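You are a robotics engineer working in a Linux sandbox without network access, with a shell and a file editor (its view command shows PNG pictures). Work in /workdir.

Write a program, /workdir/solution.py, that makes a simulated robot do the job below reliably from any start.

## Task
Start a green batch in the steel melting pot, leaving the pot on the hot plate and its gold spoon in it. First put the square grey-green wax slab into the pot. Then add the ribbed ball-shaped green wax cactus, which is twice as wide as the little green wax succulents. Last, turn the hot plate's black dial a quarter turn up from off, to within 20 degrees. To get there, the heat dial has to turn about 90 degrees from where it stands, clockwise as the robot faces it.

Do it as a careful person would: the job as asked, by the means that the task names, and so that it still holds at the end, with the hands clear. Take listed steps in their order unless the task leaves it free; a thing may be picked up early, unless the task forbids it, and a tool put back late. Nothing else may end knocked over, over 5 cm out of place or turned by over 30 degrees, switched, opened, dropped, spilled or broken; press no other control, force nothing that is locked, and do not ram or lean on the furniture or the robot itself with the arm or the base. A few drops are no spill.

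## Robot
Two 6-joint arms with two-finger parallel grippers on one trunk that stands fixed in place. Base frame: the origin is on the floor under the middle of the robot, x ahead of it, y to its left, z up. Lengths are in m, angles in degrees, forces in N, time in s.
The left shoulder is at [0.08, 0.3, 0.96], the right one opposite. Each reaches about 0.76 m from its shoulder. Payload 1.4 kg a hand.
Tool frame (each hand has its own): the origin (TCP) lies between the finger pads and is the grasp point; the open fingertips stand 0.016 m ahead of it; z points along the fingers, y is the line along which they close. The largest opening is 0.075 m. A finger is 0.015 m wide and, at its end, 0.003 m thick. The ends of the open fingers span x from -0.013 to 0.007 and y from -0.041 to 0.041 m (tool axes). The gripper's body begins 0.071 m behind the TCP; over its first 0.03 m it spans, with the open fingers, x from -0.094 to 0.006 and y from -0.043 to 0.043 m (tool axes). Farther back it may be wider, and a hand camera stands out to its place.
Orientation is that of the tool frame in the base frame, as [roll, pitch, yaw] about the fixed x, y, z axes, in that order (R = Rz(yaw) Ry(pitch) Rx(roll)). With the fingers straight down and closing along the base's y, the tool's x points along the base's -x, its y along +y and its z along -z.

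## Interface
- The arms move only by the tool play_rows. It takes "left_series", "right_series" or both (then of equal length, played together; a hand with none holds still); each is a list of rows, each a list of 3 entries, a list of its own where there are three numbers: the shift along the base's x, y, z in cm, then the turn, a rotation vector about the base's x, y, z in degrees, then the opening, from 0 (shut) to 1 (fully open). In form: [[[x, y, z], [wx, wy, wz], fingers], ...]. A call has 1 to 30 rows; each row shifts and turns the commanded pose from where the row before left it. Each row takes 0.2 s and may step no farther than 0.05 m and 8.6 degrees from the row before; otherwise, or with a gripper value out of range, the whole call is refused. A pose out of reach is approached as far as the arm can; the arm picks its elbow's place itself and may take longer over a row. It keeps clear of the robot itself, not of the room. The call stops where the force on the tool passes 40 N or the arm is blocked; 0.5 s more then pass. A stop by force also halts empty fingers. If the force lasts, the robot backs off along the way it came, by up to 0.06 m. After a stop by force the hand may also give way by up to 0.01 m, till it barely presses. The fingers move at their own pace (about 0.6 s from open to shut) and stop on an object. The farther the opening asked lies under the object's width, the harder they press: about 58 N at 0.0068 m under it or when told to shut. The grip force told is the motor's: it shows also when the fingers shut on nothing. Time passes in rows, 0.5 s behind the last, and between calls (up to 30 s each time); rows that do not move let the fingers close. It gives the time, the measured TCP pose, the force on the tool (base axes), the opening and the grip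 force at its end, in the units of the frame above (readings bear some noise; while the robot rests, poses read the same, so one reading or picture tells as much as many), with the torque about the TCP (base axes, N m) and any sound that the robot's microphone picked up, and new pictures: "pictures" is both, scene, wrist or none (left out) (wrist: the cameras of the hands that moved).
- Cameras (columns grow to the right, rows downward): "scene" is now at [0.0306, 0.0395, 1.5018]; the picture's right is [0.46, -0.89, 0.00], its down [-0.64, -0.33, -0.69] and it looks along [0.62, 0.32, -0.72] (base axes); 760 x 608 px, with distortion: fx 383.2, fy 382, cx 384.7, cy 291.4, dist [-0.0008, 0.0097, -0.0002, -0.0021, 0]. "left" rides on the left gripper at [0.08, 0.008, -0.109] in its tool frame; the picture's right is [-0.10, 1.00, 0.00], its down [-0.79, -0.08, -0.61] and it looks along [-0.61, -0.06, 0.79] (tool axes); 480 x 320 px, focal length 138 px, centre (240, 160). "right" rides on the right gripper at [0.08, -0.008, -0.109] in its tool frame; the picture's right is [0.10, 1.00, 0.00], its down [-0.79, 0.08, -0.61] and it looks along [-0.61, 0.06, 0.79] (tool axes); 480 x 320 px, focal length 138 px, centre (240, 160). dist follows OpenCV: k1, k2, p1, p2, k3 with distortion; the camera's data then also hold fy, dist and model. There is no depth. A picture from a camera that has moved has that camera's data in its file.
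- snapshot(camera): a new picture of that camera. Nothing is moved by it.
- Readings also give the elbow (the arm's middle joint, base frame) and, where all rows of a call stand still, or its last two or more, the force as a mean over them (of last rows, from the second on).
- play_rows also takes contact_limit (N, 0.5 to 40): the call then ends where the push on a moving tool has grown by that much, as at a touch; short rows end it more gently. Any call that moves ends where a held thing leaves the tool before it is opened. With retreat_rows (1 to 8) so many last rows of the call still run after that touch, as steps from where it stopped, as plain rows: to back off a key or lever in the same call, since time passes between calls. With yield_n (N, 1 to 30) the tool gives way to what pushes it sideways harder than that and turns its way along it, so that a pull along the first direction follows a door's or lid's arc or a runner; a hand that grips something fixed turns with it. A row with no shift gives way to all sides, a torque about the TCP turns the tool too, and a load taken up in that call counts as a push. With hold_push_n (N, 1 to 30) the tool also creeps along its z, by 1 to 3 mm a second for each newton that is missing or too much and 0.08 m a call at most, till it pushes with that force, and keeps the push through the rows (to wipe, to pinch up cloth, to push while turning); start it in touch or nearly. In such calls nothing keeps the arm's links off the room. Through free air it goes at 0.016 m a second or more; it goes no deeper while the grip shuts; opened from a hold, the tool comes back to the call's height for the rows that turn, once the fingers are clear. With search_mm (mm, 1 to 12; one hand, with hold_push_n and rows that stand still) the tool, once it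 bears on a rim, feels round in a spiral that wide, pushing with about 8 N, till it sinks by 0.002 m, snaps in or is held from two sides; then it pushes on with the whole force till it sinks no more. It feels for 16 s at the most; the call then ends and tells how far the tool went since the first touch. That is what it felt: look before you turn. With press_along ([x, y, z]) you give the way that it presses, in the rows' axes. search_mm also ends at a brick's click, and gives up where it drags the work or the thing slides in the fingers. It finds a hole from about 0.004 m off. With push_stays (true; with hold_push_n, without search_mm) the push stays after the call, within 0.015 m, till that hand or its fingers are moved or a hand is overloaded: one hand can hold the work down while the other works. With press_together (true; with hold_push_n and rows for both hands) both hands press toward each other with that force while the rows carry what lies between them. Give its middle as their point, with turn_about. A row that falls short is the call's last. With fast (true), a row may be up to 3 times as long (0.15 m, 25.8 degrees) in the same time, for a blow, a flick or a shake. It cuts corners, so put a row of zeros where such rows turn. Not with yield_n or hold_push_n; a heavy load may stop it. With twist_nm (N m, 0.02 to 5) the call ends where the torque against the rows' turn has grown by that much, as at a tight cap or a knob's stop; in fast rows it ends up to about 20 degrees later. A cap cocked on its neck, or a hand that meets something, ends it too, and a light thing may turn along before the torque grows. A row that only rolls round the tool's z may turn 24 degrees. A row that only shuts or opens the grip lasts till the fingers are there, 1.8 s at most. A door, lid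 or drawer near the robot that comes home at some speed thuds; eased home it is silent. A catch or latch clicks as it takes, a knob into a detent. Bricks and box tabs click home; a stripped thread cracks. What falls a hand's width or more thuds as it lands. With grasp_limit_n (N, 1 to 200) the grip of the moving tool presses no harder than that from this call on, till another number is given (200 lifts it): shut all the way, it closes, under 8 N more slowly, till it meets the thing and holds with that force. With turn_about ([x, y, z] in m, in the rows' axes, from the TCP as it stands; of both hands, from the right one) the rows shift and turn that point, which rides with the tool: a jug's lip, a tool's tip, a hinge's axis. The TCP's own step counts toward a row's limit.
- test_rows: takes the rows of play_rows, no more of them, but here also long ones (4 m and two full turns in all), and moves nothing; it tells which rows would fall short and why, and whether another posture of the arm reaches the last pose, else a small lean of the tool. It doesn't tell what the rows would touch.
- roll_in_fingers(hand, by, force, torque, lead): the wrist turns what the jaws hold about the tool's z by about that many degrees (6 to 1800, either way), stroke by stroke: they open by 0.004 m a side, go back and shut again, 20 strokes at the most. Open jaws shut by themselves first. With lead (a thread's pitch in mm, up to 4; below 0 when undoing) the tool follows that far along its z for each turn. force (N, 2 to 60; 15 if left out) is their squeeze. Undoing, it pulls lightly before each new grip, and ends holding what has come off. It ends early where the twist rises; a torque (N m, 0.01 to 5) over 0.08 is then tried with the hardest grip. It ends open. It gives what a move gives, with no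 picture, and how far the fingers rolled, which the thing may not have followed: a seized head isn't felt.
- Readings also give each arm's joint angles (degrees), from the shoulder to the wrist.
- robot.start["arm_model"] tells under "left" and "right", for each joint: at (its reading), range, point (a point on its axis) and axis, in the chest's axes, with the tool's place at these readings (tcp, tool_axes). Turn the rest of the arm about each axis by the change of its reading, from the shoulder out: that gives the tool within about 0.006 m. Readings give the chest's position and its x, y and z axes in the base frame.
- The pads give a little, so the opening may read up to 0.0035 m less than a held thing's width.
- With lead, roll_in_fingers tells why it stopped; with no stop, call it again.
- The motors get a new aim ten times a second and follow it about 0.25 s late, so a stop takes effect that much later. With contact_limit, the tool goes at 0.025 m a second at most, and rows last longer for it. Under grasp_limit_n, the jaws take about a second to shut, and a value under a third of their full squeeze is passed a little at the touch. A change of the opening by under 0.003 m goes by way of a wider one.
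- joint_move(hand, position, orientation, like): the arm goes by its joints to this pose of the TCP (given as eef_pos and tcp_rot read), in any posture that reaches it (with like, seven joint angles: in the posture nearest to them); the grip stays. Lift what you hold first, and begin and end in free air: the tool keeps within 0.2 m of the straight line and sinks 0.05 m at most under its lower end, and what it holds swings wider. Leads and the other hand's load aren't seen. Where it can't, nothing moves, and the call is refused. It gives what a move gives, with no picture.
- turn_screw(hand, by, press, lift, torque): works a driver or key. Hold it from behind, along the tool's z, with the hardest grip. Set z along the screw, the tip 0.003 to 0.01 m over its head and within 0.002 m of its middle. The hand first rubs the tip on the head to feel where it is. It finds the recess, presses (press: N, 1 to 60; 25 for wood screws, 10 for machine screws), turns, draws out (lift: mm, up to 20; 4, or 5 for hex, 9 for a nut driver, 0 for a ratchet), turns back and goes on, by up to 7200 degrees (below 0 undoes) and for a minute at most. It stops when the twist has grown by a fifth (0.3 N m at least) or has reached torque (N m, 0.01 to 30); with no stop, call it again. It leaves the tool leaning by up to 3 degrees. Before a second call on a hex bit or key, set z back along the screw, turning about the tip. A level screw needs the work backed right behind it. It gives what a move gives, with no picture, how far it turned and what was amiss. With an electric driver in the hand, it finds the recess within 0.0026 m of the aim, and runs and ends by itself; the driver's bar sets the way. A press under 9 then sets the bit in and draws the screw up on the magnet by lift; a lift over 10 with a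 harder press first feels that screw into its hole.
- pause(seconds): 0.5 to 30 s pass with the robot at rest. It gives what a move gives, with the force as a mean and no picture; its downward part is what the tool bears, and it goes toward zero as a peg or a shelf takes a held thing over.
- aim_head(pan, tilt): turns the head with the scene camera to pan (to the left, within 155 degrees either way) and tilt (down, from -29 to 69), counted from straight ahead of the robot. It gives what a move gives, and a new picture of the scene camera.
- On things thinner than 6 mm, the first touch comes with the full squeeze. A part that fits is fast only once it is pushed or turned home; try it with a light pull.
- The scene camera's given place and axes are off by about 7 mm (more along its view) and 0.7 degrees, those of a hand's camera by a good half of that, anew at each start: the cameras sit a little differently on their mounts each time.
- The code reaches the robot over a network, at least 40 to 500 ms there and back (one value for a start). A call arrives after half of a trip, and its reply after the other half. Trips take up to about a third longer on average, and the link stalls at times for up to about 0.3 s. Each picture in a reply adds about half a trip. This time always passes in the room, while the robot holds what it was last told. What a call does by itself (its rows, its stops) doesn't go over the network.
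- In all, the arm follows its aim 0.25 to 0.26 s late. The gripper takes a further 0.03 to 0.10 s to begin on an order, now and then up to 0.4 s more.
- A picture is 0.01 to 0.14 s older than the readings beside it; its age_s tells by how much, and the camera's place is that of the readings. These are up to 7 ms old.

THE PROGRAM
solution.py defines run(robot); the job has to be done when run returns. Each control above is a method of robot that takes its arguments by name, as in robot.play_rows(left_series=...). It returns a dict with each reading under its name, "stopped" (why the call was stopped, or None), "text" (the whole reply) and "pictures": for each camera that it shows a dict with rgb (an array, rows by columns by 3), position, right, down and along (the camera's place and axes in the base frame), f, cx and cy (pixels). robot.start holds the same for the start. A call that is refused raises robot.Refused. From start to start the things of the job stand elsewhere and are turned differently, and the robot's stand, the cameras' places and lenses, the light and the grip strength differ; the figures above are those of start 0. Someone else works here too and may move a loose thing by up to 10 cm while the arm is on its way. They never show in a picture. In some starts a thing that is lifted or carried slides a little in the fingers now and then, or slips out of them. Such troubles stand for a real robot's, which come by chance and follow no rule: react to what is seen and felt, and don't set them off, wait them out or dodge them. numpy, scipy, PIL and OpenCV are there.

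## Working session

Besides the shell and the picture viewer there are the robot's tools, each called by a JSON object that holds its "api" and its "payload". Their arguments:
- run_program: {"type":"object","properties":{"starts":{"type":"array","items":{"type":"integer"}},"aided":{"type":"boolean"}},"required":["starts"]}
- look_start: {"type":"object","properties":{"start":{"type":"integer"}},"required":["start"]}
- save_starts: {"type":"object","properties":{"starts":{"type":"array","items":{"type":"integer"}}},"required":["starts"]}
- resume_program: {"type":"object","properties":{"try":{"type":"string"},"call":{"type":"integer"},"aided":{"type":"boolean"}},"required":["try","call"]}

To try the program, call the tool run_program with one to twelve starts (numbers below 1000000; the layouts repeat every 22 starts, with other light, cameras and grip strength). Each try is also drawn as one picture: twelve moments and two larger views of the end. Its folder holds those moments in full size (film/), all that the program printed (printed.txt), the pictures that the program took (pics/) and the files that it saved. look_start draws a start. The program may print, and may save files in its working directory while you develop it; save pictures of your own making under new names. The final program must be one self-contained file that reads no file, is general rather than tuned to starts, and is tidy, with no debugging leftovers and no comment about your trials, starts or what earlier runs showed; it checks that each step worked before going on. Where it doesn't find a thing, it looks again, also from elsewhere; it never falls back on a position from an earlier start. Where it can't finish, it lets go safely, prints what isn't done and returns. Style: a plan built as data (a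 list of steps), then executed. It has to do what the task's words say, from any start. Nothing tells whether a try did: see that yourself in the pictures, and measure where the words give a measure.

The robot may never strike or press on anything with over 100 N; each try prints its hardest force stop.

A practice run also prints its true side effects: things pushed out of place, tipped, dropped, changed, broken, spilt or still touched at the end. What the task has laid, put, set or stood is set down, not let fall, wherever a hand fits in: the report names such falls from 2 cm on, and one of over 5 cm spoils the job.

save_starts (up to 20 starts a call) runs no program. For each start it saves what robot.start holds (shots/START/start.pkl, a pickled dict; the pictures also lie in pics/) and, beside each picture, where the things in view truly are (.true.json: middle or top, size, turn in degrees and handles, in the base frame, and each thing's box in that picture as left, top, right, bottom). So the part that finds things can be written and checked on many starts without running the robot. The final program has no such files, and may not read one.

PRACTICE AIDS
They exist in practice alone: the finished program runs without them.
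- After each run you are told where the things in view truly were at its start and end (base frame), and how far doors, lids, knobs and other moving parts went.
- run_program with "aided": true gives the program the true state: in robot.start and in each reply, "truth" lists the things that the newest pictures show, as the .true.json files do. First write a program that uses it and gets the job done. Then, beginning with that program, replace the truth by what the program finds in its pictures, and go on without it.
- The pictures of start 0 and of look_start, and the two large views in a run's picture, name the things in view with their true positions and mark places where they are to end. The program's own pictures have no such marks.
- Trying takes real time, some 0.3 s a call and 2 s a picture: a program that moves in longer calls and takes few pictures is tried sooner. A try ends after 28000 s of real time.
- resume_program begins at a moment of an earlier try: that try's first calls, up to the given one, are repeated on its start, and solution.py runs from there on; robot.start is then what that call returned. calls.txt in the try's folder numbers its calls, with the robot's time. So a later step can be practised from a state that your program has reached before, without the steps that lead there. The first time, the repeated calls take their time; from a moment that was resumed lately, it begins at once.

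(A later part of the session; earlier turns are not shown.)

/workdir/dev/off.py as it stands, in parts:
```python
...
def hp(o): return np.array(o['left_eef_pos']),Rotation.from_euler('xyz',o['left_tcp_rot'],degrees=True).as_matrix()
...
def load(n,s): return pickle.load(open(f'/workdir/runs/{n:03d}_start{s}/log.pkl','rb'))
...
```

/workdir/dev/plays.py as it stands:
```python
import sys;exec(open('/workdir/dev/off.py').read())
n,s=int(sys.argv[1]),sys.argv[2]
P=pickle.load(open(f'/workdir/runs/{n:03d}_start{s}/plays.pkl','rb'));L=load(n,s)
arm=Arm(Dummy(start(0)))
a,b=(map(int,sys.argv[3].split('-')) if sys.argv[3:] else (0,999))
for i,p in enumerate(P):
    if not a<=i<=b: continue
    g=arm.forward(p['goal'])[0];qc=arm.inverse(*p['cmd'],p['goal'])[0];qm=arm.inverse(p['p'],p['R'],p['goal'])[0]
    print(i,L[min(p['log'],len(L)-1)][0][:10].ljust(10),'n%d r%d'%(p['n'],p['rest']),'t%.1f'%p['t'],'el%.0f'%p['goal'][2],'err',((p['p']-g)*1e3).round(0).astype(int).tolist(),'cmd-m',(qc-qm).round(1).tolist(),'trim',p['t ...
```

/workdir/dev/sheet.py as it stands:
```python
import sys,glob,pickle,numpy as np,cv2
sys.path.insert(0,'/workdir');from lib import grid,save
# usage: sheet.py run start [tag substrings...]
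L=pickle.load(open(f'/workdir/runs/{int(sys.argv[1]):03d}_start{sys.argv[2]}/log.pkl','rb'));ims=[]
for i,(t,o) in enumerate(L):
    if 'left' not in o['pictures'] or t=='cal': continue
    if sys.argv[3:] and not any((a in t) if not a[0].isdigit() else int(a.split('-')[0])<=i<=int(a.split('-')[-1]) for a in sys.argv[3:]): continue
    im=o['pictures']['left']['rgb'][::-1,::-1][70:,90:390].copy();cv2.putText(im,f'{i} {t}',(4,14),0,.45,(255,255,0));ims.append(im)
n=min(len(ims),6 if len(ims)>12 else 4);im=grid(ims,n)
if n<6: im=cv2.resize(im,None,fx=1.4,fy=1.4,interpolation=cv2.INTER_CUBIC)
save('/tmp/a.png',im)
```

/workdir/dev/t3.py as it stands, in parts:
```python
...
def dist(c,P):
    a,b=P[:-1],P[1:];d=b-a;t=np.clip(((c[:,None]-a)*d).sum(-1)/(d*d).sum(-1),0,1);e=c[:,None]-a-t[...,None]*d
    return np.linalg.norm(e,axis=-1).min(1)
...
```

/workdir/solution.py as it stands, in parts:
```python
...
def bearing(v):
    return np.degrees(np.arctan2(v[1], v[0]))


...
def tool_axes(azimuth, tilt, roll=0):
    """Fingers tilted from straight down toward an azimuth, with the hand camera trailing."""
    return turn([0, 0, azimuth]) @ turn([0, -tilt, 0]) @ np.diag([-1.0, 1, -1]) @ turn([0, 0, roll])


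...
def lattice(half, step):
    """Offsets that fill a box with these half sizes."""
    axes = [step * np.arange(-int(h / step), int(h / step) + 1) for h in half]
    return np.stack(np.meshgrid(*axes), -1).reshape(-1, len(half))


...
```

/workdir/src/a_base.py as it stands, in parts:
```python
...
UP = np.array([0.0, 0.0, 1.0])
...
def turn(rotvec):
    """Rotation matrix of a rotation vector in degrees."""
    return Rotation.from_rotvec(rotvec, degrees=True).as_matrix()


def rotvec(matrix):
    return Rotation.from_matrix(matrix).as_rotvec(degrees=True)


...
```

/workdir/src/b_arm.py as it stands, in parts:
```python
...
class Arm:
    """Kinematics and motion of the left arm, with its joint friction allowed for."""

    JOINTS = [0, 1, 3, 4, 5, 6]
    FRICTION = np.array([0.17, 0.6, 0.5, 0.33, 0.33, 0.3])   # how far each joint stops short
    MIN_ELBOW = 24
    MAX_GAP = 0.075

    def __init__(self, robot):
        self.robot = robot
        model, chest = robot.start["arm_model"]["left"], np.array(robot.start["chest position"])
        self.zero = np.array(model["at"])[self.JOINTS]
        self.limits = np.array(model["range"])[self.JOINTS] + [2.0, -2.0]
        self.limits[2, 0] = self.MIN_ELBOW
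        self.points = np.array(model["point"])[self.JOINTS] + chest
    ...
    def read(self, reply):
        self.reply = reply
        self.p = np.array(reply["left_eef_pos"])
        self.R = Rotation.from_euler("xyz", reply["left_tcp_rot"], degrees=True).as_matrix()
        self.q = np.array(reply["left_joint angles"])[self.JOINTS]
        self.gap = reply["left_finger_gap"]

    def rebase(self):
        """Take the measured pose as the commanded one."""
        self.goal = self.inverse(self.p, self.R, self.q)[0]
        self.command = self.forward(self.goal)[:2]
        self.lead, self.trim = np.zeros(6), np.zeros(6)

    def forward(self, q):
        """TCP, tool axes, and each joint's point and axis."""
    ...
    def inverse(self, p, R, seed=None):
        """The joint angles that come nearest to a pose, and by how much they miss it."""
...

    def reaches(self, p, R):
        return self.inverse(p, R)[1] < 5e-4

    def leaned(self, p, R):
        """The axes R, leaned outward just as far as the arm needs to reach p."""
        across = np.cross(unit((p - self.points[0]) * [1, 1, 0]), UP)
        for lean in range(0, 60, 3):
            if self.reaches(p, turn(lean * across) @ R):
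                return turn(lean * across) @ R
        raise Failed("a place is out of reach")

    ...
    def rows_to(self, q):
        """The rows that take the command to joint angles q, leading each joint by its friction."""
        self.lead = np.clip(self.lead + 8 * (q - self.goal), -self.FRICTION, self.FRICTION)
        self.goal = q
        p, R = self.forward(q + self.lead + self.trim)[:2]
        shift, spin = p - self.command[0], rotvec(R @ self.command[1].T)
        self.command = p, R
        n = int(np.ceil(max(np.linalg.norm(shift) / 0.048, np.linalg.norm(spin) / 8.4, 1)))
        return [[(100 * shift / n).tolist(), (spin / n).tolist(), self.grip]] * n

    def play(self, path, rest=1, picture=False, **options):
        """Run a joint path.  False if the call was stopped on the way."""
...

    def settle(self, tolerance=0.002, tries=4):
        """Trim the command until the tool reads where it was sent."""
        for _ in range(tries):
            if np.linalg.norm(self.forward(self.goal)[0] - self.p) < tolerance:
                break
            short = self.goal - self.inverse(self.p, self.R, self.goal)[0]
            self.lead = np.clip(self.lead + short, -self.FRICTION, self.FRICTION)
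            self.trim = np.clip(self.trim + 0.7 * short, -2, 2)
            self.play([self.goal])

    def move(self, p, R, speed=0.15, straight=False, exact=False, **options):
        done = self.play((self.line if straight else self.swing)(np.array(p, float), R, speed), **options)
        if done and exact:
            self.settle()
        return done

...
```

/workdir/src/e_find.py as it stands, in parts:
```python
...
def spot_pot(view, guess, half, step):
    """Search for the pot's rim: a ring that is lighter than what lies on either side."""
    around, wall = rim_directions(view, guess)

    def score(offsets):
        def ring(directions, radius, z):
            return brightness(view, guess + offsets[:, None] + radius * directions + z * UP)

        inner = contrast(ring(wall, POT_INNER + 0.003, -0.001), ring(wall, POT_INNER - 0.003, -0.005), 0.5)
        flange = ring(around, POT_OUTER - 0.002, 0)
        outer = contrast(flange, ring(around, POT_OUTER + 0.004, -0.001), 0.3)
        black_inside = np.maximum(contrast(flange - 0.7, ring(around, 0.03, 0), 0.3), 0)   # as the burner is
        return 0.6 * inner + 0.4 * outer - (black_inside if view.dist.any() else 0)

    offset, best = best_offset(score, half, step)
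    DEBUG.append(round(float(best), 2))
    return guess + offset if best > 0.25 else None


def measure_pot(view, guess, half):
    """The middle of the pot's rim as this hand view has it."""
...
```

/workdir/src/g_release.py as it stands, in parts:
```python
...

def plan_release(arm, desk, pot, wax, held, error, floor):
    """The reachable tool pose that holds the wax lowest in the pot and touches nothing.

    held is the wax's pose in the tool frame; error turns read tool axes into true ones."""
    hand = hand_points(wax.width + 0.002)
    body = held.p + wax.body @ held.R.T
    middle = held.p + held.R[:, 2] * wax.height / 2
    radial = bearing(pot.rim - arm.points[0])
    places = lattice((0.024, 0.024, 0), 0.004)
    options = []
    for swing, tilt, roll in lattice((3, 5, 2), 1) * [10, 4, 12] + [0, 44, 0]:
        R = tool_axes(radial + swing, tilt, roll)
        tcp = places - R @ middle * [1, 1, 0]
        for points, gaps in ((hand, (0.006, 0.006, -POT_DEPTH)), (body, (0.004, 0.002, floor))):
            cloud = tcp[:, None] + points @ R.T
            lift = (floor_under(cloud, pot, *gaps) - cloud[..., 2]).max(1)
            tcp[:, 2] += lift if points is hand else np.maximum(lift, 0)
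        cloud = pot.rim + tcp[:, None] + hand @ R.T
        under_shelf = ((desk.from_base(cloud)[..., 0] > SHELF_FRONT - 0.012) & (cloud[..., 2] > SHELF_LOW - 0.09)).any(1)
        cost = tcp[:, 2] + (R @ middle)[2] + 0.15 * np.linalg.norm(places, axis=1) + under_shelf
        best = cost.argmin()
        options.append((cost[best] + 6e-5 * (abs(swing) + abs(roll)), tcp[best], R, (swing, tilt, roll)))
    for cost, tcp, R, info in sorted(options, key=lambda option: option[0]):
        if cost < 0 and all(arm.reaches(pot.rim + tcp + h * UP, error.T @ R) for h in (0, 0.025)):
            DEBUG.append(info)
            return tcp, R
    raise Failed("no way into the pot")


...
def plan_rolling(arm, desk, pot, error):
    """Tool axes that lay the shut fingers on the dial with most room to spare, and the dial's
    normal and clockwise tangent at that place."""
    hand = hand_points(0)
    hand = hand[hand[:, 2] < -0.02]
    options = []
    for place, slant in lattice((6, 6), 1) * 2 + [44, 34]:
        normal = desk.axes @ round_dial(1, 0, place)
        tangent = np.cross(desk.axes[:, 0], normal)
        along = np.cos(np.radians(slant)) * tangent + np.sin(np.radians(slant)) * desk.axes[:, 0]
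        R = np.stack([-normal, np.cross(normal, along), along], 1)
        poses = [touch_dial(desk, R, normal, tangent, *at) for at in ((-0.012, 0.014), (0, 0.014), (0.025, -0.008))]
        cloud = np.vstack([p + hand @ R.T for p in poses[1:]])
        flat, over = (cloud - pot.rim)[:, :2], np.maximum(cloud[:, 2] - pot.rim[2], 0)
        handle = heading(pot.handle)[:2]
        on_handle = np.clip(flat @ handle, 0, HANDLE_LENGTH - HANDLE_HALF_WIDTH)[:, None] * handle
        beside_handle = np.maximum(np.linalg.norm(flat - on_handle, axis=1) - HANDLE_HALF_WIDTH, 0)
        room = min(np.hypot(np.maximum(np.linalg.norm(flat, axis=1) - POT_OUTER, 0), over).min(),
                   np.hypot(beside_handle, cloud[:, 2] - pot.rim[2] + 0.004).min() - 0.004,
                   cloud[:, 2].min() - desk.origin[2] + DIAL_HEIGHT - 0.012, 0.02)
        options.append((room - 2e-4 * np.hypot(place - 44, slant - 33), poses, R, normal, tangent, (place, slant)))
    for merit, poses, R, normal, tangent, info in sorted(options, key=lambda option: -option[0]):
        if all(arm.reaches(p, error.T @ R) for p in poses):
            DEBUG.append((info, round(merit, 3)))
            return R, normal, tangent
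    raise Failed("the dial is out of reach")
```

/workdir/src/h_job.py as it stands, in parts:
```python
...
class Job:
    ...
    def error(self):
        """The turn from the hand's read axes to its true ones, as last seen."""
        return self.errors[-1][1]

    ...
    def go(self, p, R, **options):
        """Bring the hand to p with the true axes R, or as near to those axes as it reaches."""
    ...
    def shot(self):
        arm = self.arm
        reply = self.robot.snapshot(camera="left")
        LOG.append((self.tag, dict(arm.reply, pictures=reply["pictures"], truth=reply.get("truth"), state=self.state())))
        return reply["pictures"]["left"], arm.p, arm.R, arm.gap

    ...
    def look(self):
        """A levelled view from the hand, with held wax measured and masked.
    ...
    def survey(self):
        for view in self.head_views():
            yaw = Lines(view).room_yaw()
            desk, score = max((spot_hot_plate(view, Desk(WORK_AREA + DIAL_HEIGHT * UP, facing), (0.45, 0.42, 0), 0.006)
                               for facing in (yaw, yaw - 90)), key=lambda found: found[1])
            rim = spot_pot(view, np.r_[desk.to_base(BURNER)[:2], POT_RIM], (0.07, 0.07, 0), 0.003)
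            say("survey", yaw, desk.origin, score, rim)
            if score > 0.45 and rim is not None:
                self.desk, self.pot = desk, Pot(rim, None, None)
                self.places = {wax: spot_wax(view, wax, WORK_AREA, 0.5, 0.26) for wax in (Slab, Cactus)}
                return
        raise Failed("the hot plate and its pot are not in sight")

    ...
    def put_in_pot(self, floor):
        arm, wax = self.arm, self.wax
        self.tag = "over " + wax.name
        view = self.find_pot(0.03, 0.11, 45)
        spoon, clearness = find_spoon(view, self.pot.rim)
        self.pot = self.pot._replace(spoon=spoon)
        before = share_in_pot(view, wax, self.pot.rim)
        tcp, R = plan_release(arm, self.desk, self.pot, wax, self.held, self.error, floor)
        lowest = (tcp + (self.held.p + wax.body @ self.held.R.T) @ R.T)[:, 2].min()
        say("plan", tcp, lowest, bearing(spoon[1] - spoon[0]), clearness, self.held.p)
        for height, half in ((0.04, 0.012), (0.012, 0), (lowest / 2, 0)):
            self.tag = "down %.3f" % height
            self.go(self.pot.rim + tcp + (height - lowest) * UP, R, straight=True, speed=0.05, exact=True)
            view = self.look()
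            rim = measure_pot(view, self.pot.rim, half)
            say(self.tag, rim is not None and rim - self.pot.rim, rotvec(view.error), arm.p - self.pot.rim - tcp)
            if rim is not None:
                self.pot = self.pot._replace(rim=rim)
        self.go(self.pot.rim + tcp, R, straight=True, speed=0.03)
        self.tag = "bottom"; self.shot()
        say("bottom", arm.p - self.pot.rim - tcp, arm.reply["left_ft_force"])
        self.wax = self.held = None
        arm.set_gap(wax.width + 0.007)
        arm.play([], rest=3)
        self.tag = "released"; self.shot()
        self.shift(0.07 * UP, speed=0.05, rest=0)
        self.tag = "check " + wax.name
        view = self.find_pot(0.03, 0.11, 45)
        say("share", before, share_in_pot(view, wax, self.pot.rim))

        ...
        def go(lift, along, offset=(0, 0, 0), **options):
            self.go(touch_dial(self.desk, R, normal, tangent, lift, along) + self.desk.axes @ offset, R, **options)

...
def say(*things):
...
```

```bash
cd /workdir; python - <<'E'
import re
s=open('src/b_arm.py').read()
s=s.replace('''    FRICTION = np.array([0.17, 0.6, 0.5, 0.33, 0.33, 0.3])   # how far each joint stops short
    MIN_ELBOW = 24
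''','''    FRICTION = np.array([0.17, 0.65, 0.55, 0.33, 0.33, 0.3])   # how far each joint stops short
    MIN_ELBOW = 28   # any straighter, the arm cannot be placed well
''')
s=s.replace('''        self.goal = self.inverse(self.p, self.R, self.q)[0]
        self.command = self.forward(self.goal)[:2]
''','''        self.goal, self.command = self.q, (self.p, self.R)
''')
s=s.replace('''    def reaches(self, p, R):
        return self.inverse(p, R)[1] < 5e-4
''','''    def reaches(self, p, R, spare=0):
        """Does the arm reach this pose, with so many degrees of its elbow to spare?"""
        q, miss = self.inverse(p, R)
        return miss < 5e-4 and q[2] >= self.MIN_ELBOW + spare
''')
s=s.replace("for lean in range(0, 60, 3):\n            if self.reaches(p, turn(lean * across) @ R):","for lean in range(0, 60, 2):\n            if self.reaches(p, turn(lean * across) @ R):")
s=s.replace('''        self.goal = q
        p, R = self.forward(q + self.lead''','''        self.trim = self.trim * np.exp(-np.linalg.norm(q - self.goal) / 20)
        self.goal = q
        p, R = self.forward(q + self.lead''')
a=s.index('    def settle');b=s.index('    def move')
s=s[:a]+'''    def settle(self):
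        """Trim the command until the tool reads where it was sent."""
        p, R, points, axes = self.forward(self.goal)
        J = np.vstack([np.cross(axes, p - points).T, 0.1 * axes.T])
        for _ in range(3):
            if np.linalg.norm(p - self.p) < 0.003:
                break
            miss = np.r_[p - self.p, 0.1 * np.radians(rotvec(R @ self.R.T))]
            short = np.degrees(np.linalg.solve(J.T @ J + 0.08 ** 2 * np.eye(6), J.T @ miss))
            self.lead = np.clip(self.lead + 1.3 * short, -self.FRICTION, self.FRICTION)
            self.trim = self.trim + 0.7 * short
            self.trim /= max(1, np.abs(self.trim).max() / 1.2)
            self.play([self.goal])

'''+s[b:]
open('src/b_arm.py','w').write(s)
s=open('src/g_release.py').read()
s=s.replace("all(arm.reaches(pot.rim + tcp + h * UP, error.T @ R) for h in (0, 0.025))","all(arm.reaches(pot.rim + tcp + h * UP, error.T @ R, 7) for h in (0, 0.025))")
s=s.replace("if all(arm.reaches(p, error.T @ R) for p in poses):","if all(arm.reaches(p, error.T @ R, 5) for p in poses):")
open('src/g_release.py','w').write(s)
E
python dev/sheet.py 14 17 over down bottom released check
```

```text
(no output)
```

View /tmp/a.png

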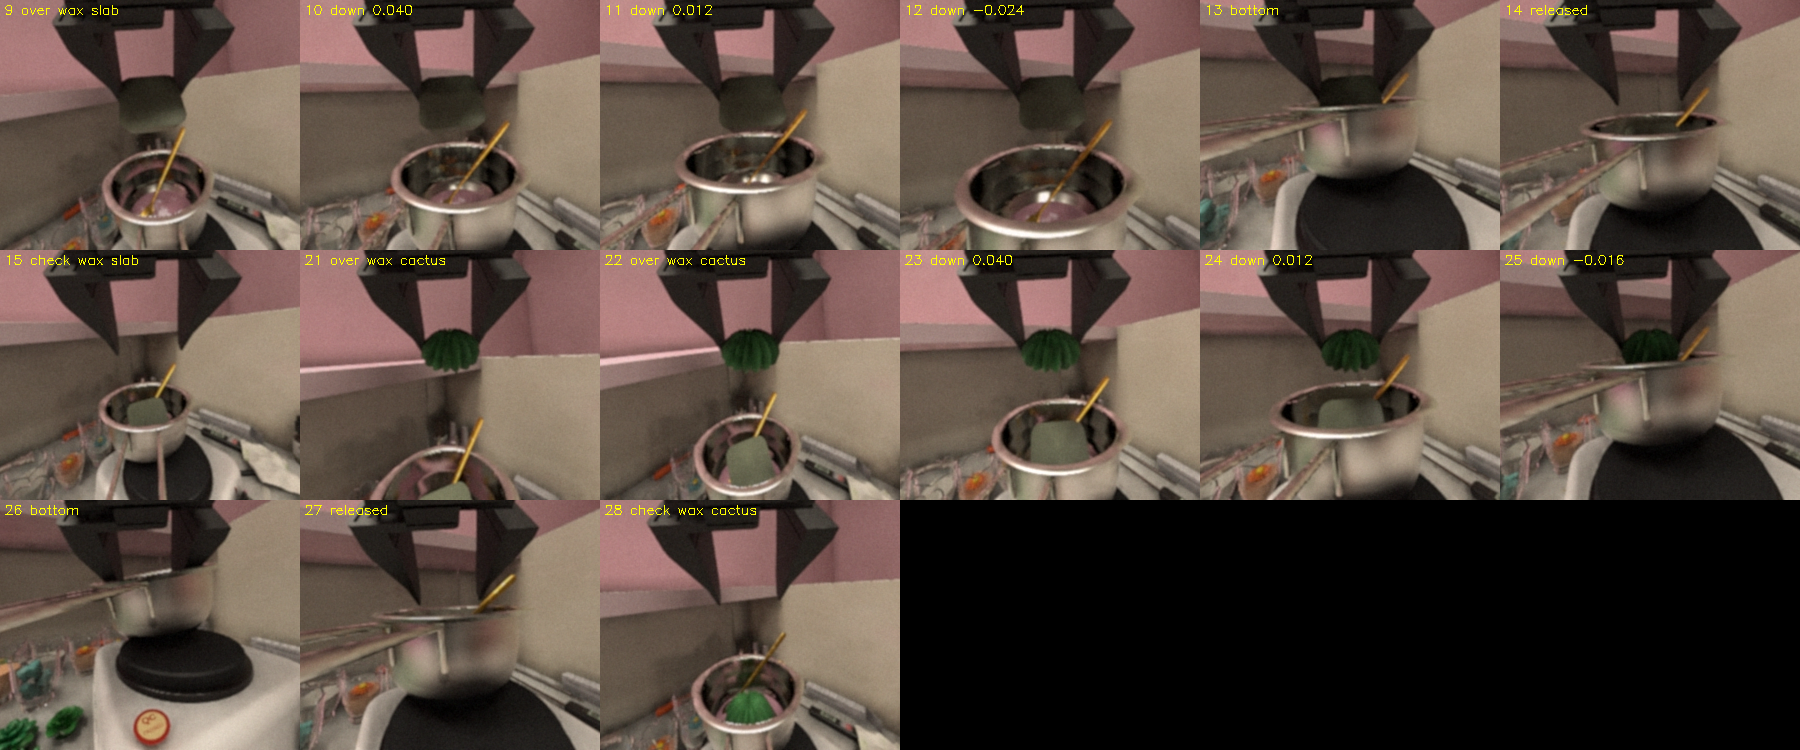

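```bash
cd /workdir; python dev/plays.py 14 17 64-76; python - <<'E'
import sys;exec(open('/workdir/dev/off.py').read())
L=load(14,17)
for i in range(23,29):
    t,o=L[i];T={x['name']:x for x in o['truth']}
    print(i,t,o['left_eef_pos'],o['left_tcp_rot'],o['left_ft_force'],o['pictures']['left'].get('age_s'))
    for n in ('steel melting pot','green wax cactus'):
        if n in T: print('   ',{k:v for k,v in T[n].items() if k not in('box','name','size')})
E
```

```text
64 down 0.012 n1 r1 t116.2 el33 err [3, -1, 2] cmd-m [0.0, -1.6, 2.9, -2.1, 0.3, -0.2] trim [0.1, -0.3, -0.5, -0.8, -0.1, -0.1]
65 down 0.012 n1 r1 t117.2 el33 err [-2, -1, -3] cmd-m [0.0, -1.9, 1.5, -2.0, 0.4, -0.2] trim [0.1, -1.7, 2.0, -2.0, -0.0, -0.0]
66 down 0.012 n1 r1 t118.1 el33 err [4, 0, 12] cmd-m [-0.0, -1.0, 0.9, -0.6, 0.3, -0.1] trim [0.0, -1.4, 1.3, -1.7, 0.0, -0.0]
67 down 0.012 n1 r1 t119.2 el33 err [-1, 2, 7] cmd-m [0.1, 1.0, -0.7, 0.1, 0.1, -0.1] trim [0.0, -0.9, 1.3, -0.9, -0.0, -0.0]
68 down -0.01 n4 r1 t121.0 el25 err [-7, 0, -14] cmd-m [-0.1, -1.3, 0.0, -2.4, -0.3, -0.3] trim [0.0, -0.9, 1.3, -0.9, -0.0, -0.0]
69 down -0.01 n1 r1 t122.0 el25 err [5, 0, 15] cmd-m [-0.0, -1.5, 0.0, -1.7, -0.2, -0.3] trim [0.0, -1.9, 2.0, -2.0, 0.0, 0.0]
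70 down -0.01 n1 r1 t123.0 el25 err [1, -1, 6] cmd-m [0.1, -1.5, 0.0, -1.9, 0.1, -0.3] trim [0.1, -1.8, 2.0, -2.0, 0.1, 0.0]
71 down -0.01 n1 r1 t124.1 el25 err [1, -2, 5] cmd-m [-0.0, 0.3, -0.9, -0.0, 0.2, -0.3] trim [0.1, -1.6, 2.0, -2.0, 0.2, 0.0]
72 down -0.01 n1 r1 t125.2 el25 err [-6, 1, -20] cmd-m [-0.0, -2.0, 0.0, -2.4, 0.2, -0.2] trim [0.0, -0.2, -0.4, -0.4, 0.2, -0.0]
73 bottom     n3 r1 t126.8 el36 err [10, 0, 31] cmd-m [-0.2, 1.8, -0.8, 2.2, -0.2, 0.3] trim [0.0, -0.2, -0.4, -0.4, 0.2, -0.0]
74 released   n0 r2 t128.0 el36 err [8, -1, 26] cmd-m [-0.2, 1.2, -0.1, 1.0, -0.4, 0.1] trim [0.0, -0.2, -0.4, -0.4, 0.2, -0.0]
75 released   n0 r3 t129.2 el36 err [5, -1, 22] cmd-m [-0.2, 1.1, -0.1, 0.2, -0.2, 0.2] trim [0.0, -0.2, -0.4, -0.4, 0.2, -0.0]
76 check wax  n10 r0 t131.8 el26 err [-3, -1, -32] cmd-m [0.1, -3.2, 0.0, -1.9, 0.3, 0.1] trim [0.0, -0.2, -0.4, -0.4, 0.2, -0.0]
23 down 0.040 [0.7164, 0.3409, 0.9516] [-177.9, 53.2, -152.1] [-11.4, 1.0, -3.6] 0.036
    {'centre': [0.667, 0.345, 0.849], 'yaw': -1.0, 'tilt': 0, 'foot_top_z': [0.816, 0.882], 'handles': [[0.588, 0.346, 0.877]]}
    {'centre': [0.687, 0.339, 0.955], 'yaw': -41.0, 'tilt': 29, 'foot_top_z': [0.925, 0.984]}
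24 down 0.012 [0.7292, 0.3444, 0.9155] [-177.5, 55.1, -151.3] [5.3, -0.7, 0.4] 0.024
    {'centre': [0.667, 0.345, 0.849], 'yaw': -1.0, 'tilt': 0, 'foot_top_z': [0.816, 0.882], 'handles': [[0.588, 0.346, 0.877]]}
    {'centre': [0.709, 0.341, 0.922], 'yaw': -41.0, 'tilt': 31, 'foot_top_z': [0.892, 0.952]}
25 down -0.016 [0.7255, 0.3487, 0.8559] [178.5, 49.0, -154.8] [3.1, 0.2, -1.3] 0.03
    {'centre': [0.667, 0.345, 0.849], 'yaw': -1.0, 'tilt': 0, 'foot_top_z': [0.816, 0.882], 'handles': [[0.588, 0.346, 0.877]]}
    {'centre': [0.707, 0.345, 0.889], 'yaw': -41.0, 'tilt': 28, 'foot_top_z': [0.86, 0.918]}
26 bottom [0.734, 0.349, 0.8907] [-174.3, 54.6, -148.2] [-16.0, -1.3, -0.3] 0.027
    {'centre': [0.661, 0.346, 0.845], 'yaw': -1.0, 'tilt': 12, 'foot_top_z': [0.784, 0.907], 'handles': [[0.578, 0.348, 0.857]]}
    {'centre': [0.678, 0.345, 0.859], 'yaw': -40.0, 'tilt': 26, 'foot_top_z': [0.831, 0.887]}
27 released [0.7291, 0.3486, 0.8825] [-175.8, 52.9, -149.3] [-16.2, -0.2, -1.2] 0.028
    {'centre': [0.668, 0.344, 0.849], 'yaw': 2.0, 'tilt': 0, 'foot_top_z': [0.816, 0.882], 'handles': [[0.589, 0.341, 0.877]]}
    {'centre': [0.692, 0.346, 0.853], 'yaw': -36.0, 'tilt': 0, 'foot_top_z': [0.839, 0.867]}
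28 check wax cactus [0.6897, 0.3379, 0.9801] [-174.8, 46.7, -168.2] [8.5, 0.0, 2.4] 0.035
    {'centre': [0.668, 0.344, 0.849], 'yaw': 2.0, 'tilt': 0, 'foot_top_z': [0.816, 0.882], 'handles': [[0.589, 0.341, 0.877]]}
    {'centre': [0.692, 0.346, 0.853], 'yaw': -36.0, 'tilt': 0, 'foot_top_z': [0.839, 0.867]}
```

```bash
cd /workdir; python - <<'E'
import sys;exec(open('/workdir/dev/off.py').read())
for n,s in ((14,17),(14,4),(13,0),(13,14),(13,16),(13,17),(13,19),(13,4)):
    L=load(n,s);ref=None;out=[]
    for i,(t,o) in enumerate(L):
        if 'left' not in o['pictures']: continue
        p,R=hp(o);pic=o['pictures']['left'];c=R.T@(np.array(pic['position'])-p)
        if ref is None: ref=c
        d=R@(c-ref)*1e3
        if np.linalg.norm(d)>1.5: out.append((i,t[:8],'el%.0f'%o['left_joint angles'][3],d.round(0).astype(int).tolist()))
    print(n,s,out)
E
sed -n '1,3p' runs/014_start17/calls.txt; grep -n "" runs/014_start17/calls.txt | sed -n '95,112p' | cut -c1-260
```

```text
14 17 [(26, 'bottom', 'el37', [0, 0, 2])]
14 4 [(3, 'handle', 'el27', [-1, 1, -1]), (12, 'down -0.', 'el37', [-1, 1, -3]), (27, 'check wa', 'el26', [-1, 1, -2])]
13 0 [(24, 'down -0.', 'el28', [1, 2, 0]), (25, 'bottom', 'el26', [0, 1, -1])]
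13 14 [(7, 'shut', 'el86', [1, 1, 0])]
13 16 [(11, 'down 0.0', 'el26', [-2, 0, -3]), (13, 'down -0.', 'el29', [-1, 0, -4])]
13 17 [(12, 'down -0.', 'el30', [1, 0, 1])]
13 19 [(21, 'over wax', 'el27', [1, 1, 2])]
13 4 [(16, 'check wa', 'el29', [0, 0, 2]), (27, 'over wax', 'el21', [-2, 1, -7]), (33, 'check wa', 'el38', [-1, 1, -2]), (38, 'dial2', 'el74', [0, 2, 0])]
1 1.2 s play_rows
2 5.3 s play_rows
3 6.7 s play_rows
95:95 122.0 s play_rows
96:96 123.0 s play_rows
97:97 124.1 s play_rows
98:98 125.2 s play_rows
99:99 125.2 s snapshot
100:100 126.8 s play_rows
101:101 126.8 s snapshot
102:102 128.0 s play_rows
103:103 129.2 s play_rows
104:104 129.2 s snapshot
105:105 131.8 s play_rows
106:106 132.6 s play_rows
107:107 134.6 s play_rows
108:108 134.7 s snapshot
109:109 138.3 s play_rows
110:110 139.7 s play_rows
111:111 139.7 s snapshot
112:112 143.3 s play_rows
```

```bash
cd /workdir; python - <<'E'
import sys;exec(open('/workdir/dev/off.py').read())
N={'wax slab':'grey-green wax slab','wax cactus':'green wax cactus'}
for n,s in ((14,17),(14,4),(13,0),(13,14),(13,19),(13,4)):
    L=load(n,s);print(n,s)
    for i,(t,o) in enumerate(L):
        if 'state' not in o or not o['state']['wax'] or t in('shut',): continue
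        T={x['name']:x for x in o['truth']};w=T.get(N[o['state']['wax']]);p,R=hp(o)
        if w is None: continue
        print('  ',i,t[:11].ljust(11),'el%.0f'%o['left_joint angles'][3],((np.array(w['centre'])-p)*1e3).round().astype(int).tolist(),'tilt',w['tilt'],'read tilt %.0f'%np.degrees(np.arccos(-R[2,2])),'pot',T.get('steel melting pot',{}).get('tilt'),T.get('steel melting pot',{}).get('yaw'))
E
```

```text
14 17
   8 lifted      el86 [-13, -3, -9] tilt 1 read tilt 5 pot 0 -1.0
   9 over wax sl el40 [-12, 1, 0] tilt 51 read tilt 47 pot 0 -1.0
   10 down 0.040  el37 [-18, -1, -4] tilt 55 read tilt 52 pot 0 -1.0
   11 down 0.012  el36 [-16, -1, 0] tilt 56 read tilt 53 pot 0 -1.0
   12 down -0.024 el16 [-21, -3, -11] tilt 58 read tilt 56 pot 0 -1.0
   13 bottom      el18 [-21, 1, 16] tilt 53 read tilt 48 pot 0 -1.0
   20 lifted      el98 [-10, 9, 3] tilt 2 read tilt 22 pot 0 -1.0
   21 over wax ca el31 [-14, 1, 18] tilt 30 read tilt 52 pot 0 -1.0
   22 over wax ca el40 [-15, 0, 9] tilt 24 read tilt 48 pot 0 -1.0
   23 down 0.040  el27 [-29, -2, 3] tilt 29 read tilt 53 pot 0 -1.0
   24 down 0.012  el35 [-20, -3, 7] tilt 31 read tilt 55 pot 0 -1.0
   25 down -0.016 el22 [-19, -4, 33] tilt 28 read tilt 49 pot 0 -1.0
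   26 bottom      el37 [-56, -4, -32] tilt 26 read tilt 55 pot 12 -1.0
14 4
   8 lifted      el49 [-6, 21, -8] tilt 0 read tilt 3 pot 0 -36.0
   9 over wax sl el38 [-2, 1, -29] tilt 54 read tilt 57 pot 0 -36.0
   10 down 0.040  el38 [-1, 5, -31] tilt 55 read tilt 58 pot 0 -36.0
   11 down 0.012  el36 [-4, 5, -29] tilt 52 read tilt 55 pot 0 -36.0
   12 down -0.025 el37 [-7, 7, -32] tilt 47 read tilt 51 pot 0 -36.0
   13 bottom      el41 [-6, 4, -29] tilt 48 read tilt 51 pot 0 -35.0
   20 lifted      el125 [6, -5, -14] tilt 2 read tilt 29 pot 0 -35.0
   21 over wax ca el42 [9, 2, -15] tilt 24 read tilt 55 pot 0 -35.0
   22 down 0.040  el30 [3, 3, -18] tilt 20 read tilt 51 pot 0 -35.0
   23 down 0.012  el37 [6, 1, -18] tilt 20 read tilt 51 pot 0 -35.0
   24 down -0.015 el34 [4, 0, -17] tilt 17 read tilt 48 pot 0 -35.0
   25 bottom      el37 [5, 0, -17] tilt 17 read tilt 48 pot 0 -35.0
13 0
   8 lifted      el30 [-12, 17, -10] tilt 0 read tilt 9 pot 0 -43.0
   9 over wax sl el35 [-4, 5, -24] tilt 50 read tilt 60 pot 0 -43.0
   10 down 0.040  el35 [-2, 5, -26] tilt 58 read tilt 67 pot 0 -43.0
   11 down 0.012  el29 [-3, 7, -26] tilt 55 read tilt 65 pot 0 -43.0
   12 down -0.026 el28 [-5, 9, -24] tilt 52 read tilt 61 pot 0 -43.0
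   13 bottom      el24 [-6, 9, -22] tilt 49 read tilt 59 pot 0 -43.0
   20 lifted      el104 [-4, -1, -12] tilt 1 read tilt 28 pot 0 -43.0
   21 over wax ca el32 [4, 5, -16] tilt 30 read tilt 59 pot 0 -43.0
   22 down 0.040  el38 [3, 3, -16] tilt 34 read tilt 64 pot 0 -43.0
   23 down 0.012  el35 [3, 4, -15] tilt 31 read tilt 60 pot 0 -43.0
   24 down -0.017 el28 [2, 6, -17] tilt 28 read tilt 57 pot 0 -43.0
   25 bottom      el26 [1, 5, -17] tilt 27 read tilt 57 pot 0 -43.0
13 14
   8 lifted      el76 [-13, 4, -8] tilt 0 read tilt 1 pot 0 27.0
   9 over wax sl el63 [-8, -1, -12] tilt 42 read tilt 42 pot 0 27.0
   10 down 0.040  el34 [-7, -2, -12] tilt 42 read tilt 42 pot 0 27.0
   11 down 0.012  el27 [-7, -2, -12] tilt 39 read tilt 39 pot 0 27.0
   12 down -0.025 el44 [-8, -2, -13] tilt 40 read tilt 40 pot 0 27.0
   13 bottom      el49 [-8, -5, -12] tilt 40 read tilt 40 pot 0 27.0
   20 lifted      el125 [1, 1, -9] tilt 1 read tilt 27 pot 0 27.0
   21 over wax ca el63 [2, 1, -8] tilt 16 read tilt 44 pot 0 27.0
   22 down 0.040  el27 [1, 2, -8] tilt 9 read tilt 37 pot 0 27.0
   23 down 0.012  el26 [1, 3, -9] tilt 9 read tilt 37 pot 0 27.0
   24 down -0.017 el39 [1, 3, -9] tilt 8 read tilt 35 pot 0 27.0
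   25 bottom      el42 [1, 0, -9] tilt 7 read tilt 35 pot 0 27.0
13 19
   8 lifted      el111 [-6, 14, -8] tilt 0 read tilt 1 pot 0 -51.0
   9 over wax sl el41 [-4, -3, -23] tilt 47 read tilt 49 pot 0 -51.0
   10 down 0.040  el38 [-2, -3, -24] tilt 51 read tilt 53 pot 0 -51.0
   11 down 0.012  el36 [-4, -2, -24] tilt 48 read tilt 50 pot 0 -51.0
   12 down -0.025 el34 [-5, 0, -23] tilt 45 read tilt 47 pot 0 -51.0
   13 bottom      el32 [-6, -2, -22] tilt 44 read tilt 45 pot 0 -51.0
   20 lifted      el104 [4, -11, -16] tilt 1 read tilt 30 pot 0 -51.0
   21 over wax ca el27 [-1, 0, -15] tilt 16 read tilt 46 pot 0 -51.0
   22 down 0.040  el37 [2, -2, -17] tilt 19 read tilt 50 pot 0 -51.0
   23 down 0.012  el27 [-3, -3, -18] tilt 13 read tilt 44 pot 0 -51.0
   24 down -0.017 el38 [1, -4, -15] tilt 15 read tilt 46 pot 0 -51.0
   25 bottom      el40 [2, -4, -15] tilt 12 read tilt 45 pot 0 -51.0
13 4
   9 lifted      el53 [-4, 20, -7] tilt 1 read tilt 3 pot 0 -36.0
   10 over wax sl el35 [-4, 3, -27] tilt 48 read tilt 53 pot 0 -36.0
   11 down 0.040  el25 [-10, 7, -31] tilt 49 read tilt 53 pot 0 -36.0
   12 down 0.012  el38 [-2, 2, -29] tilt 53 read tilt 57 pot 0 -36.0
   13 down -0.025 el39 [-3, 2, -29] tilt 50 read tilt 55 pot 0 -36.0
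   14 bottom      el45 [-2, 5, -28] tilt 49 read tilt 53 pot 0 -36.0
   26 lifted      el124 [6, -2, -19] tilt 1 read tilt 31 pot 0 -36.0
   27 over wax ca el21 [-17, 9, -92] tilt 12 read tilt 54 pot 0 -36.0
   28 down 0.040  el26 [3, 4, -24] tilt 23 read tilt 55 pot 0 -36.0
   29 down 0.012  el31 [6, 1, -23] tilt 19 read tilt 50 pot 0 -36.0
   30 down -0.017 el36 [8, 2, -22] tilt 16 read tilt 50 pot 0 -36.0
   31 bottom      el29 [6, 5, -21] tilt 12 read tilt 52 pot 3 -36.0
```

```bash
cd /workdir; python - <<'E'
s=open('src/b_arm.py').read()
s=s.replace("MIN_ELBOW = 28   # any straighter, the arm cannot be placed well","MIN_ELBOW = 35   # any straighter, the arm shakes")
open('src/b_arm.py','w').write(s)
s=open('src/g_release.py').read()
s=s.replace("error.T @ R, 7) for h","error.T @ R, 4) for h").replace("error.T @ R, 5) for p","error.T @ R, 4) for p")
s=s.replace('''def plan_release(arm, desk, pot, wax, held, error, floor):
    """The reachable tool pose that holds the wax lowest in the pot and touches nothing.

    held is the wax's pose in the tool frame; error turns read tool axes into true ones."""''','''def plan_release(arm, desk, pot, wax, held, error, floor, near=None):
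    """The reachable tool pose that holds the wax lowest in the pot and touches nothing.

    held is the wax's pose in the tool frame; error turns read tool axes into true ones.
    With near, only axes close to those are tried."""''')
s=s.replace('''lattice((3, 5, 2), 1) * [10, 4, 12] + [0, 44, 0]:
        R = tool_axes(radial + swing, tilt, roll)
''','''lattice((3, 7, 2), 1) * [10, 3, 12] + [0, 47, 0]:
        R = tool_axes(radial + swing, tilt, roll)
        if near is not None and np.linalg.norm(rotvec(R @ near.T)) > 9.5:
            continue
''')
open('src/g_release.py','w').write(s)
s=open('src/h_job.py').read()
a=s.index("        tcp, R = plan_release(");b=s.index("        self.go(self.pot.rim + tcp, R, straight=True, speed=0.03)")
s=s[:a]+'''        R = None
        for height, half in ((0.04, 0.015), (0.012, 0)):
            tcp, R = plan_release(arm, self.desk, self.pot, wax, self.held, self.error, floor, R)
            lowest = (tcp + (self.held.p + wax.body @ self.held.R.T) @ R.T)[:, 2].min()
            say("plan", tcp, lowest, bearing(spoon[1] - spoon[0]), clearness, self.held.p)
            self.tag = "down %.3f" % height
            self.go(self.pot.rim + tcp + (height - lowest) * UP, R, straight=True, speed=0.05, exact=True)
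            view = self.look()
            rim = measure_pot(view, self.pot.rim, half)
            say(self.tag, rim is not None and rim - self.pot.rim, rotvec(view.error), arm.p - self.pot.rim - tcp)
            if rim is not None:
                self.pot = self.pot._replace(rim=rim)
        self.go(self.pot.rim + tcp + 0.018 * UP, R, straight=True, speed=0.04, exact=True)
        self.tag = "half"; self.shot()
'''+s[b:]
open('src/h_job.py','w').write(s)
s=open('src/e_find.py').read()
s=s.replace("return guess + offset if best > 0.25 else None","return guess + offset if best > (0.25 if view.dist.any() else 0.42) else None")
open('src/e_find.py','w').write(s)
E
sed -i 's/if score > 0.45 and rim/if score > 0.6 and rim/' src/h_job.py
cat src/[a-y]_*.py > solution.py; python -c "import solution"; grep -h "^pot\|^down" runs/013*/say.txt | grep -o "0\.[0-9]*,(0\.[0-9]*,\[" | sort | head -20 | tr '\n' ' '
```

```text
0.4,(0.38,[ 0.51,(0.85,[ 0.52,(0.74,[ 0.64,(0.8,[ 0.65,(0.74,[ 0.68,(0.48,[ 0.69,(0.62,[ 0.69,(0.69,[ 0.7,(0.61,[ 0.7,(0.66,[ 0.72,(0.68,[ 0.73,(0.72,[ 0.74,(0.6,[ 0.74,(0.72,[ 0.75,(0.83,[ 0.76,(0.73,[ 0.76,(0.8,[ 0.77,(0.73,[ 0.77,(0.79,[ 0.77,(0.81,[ 
```

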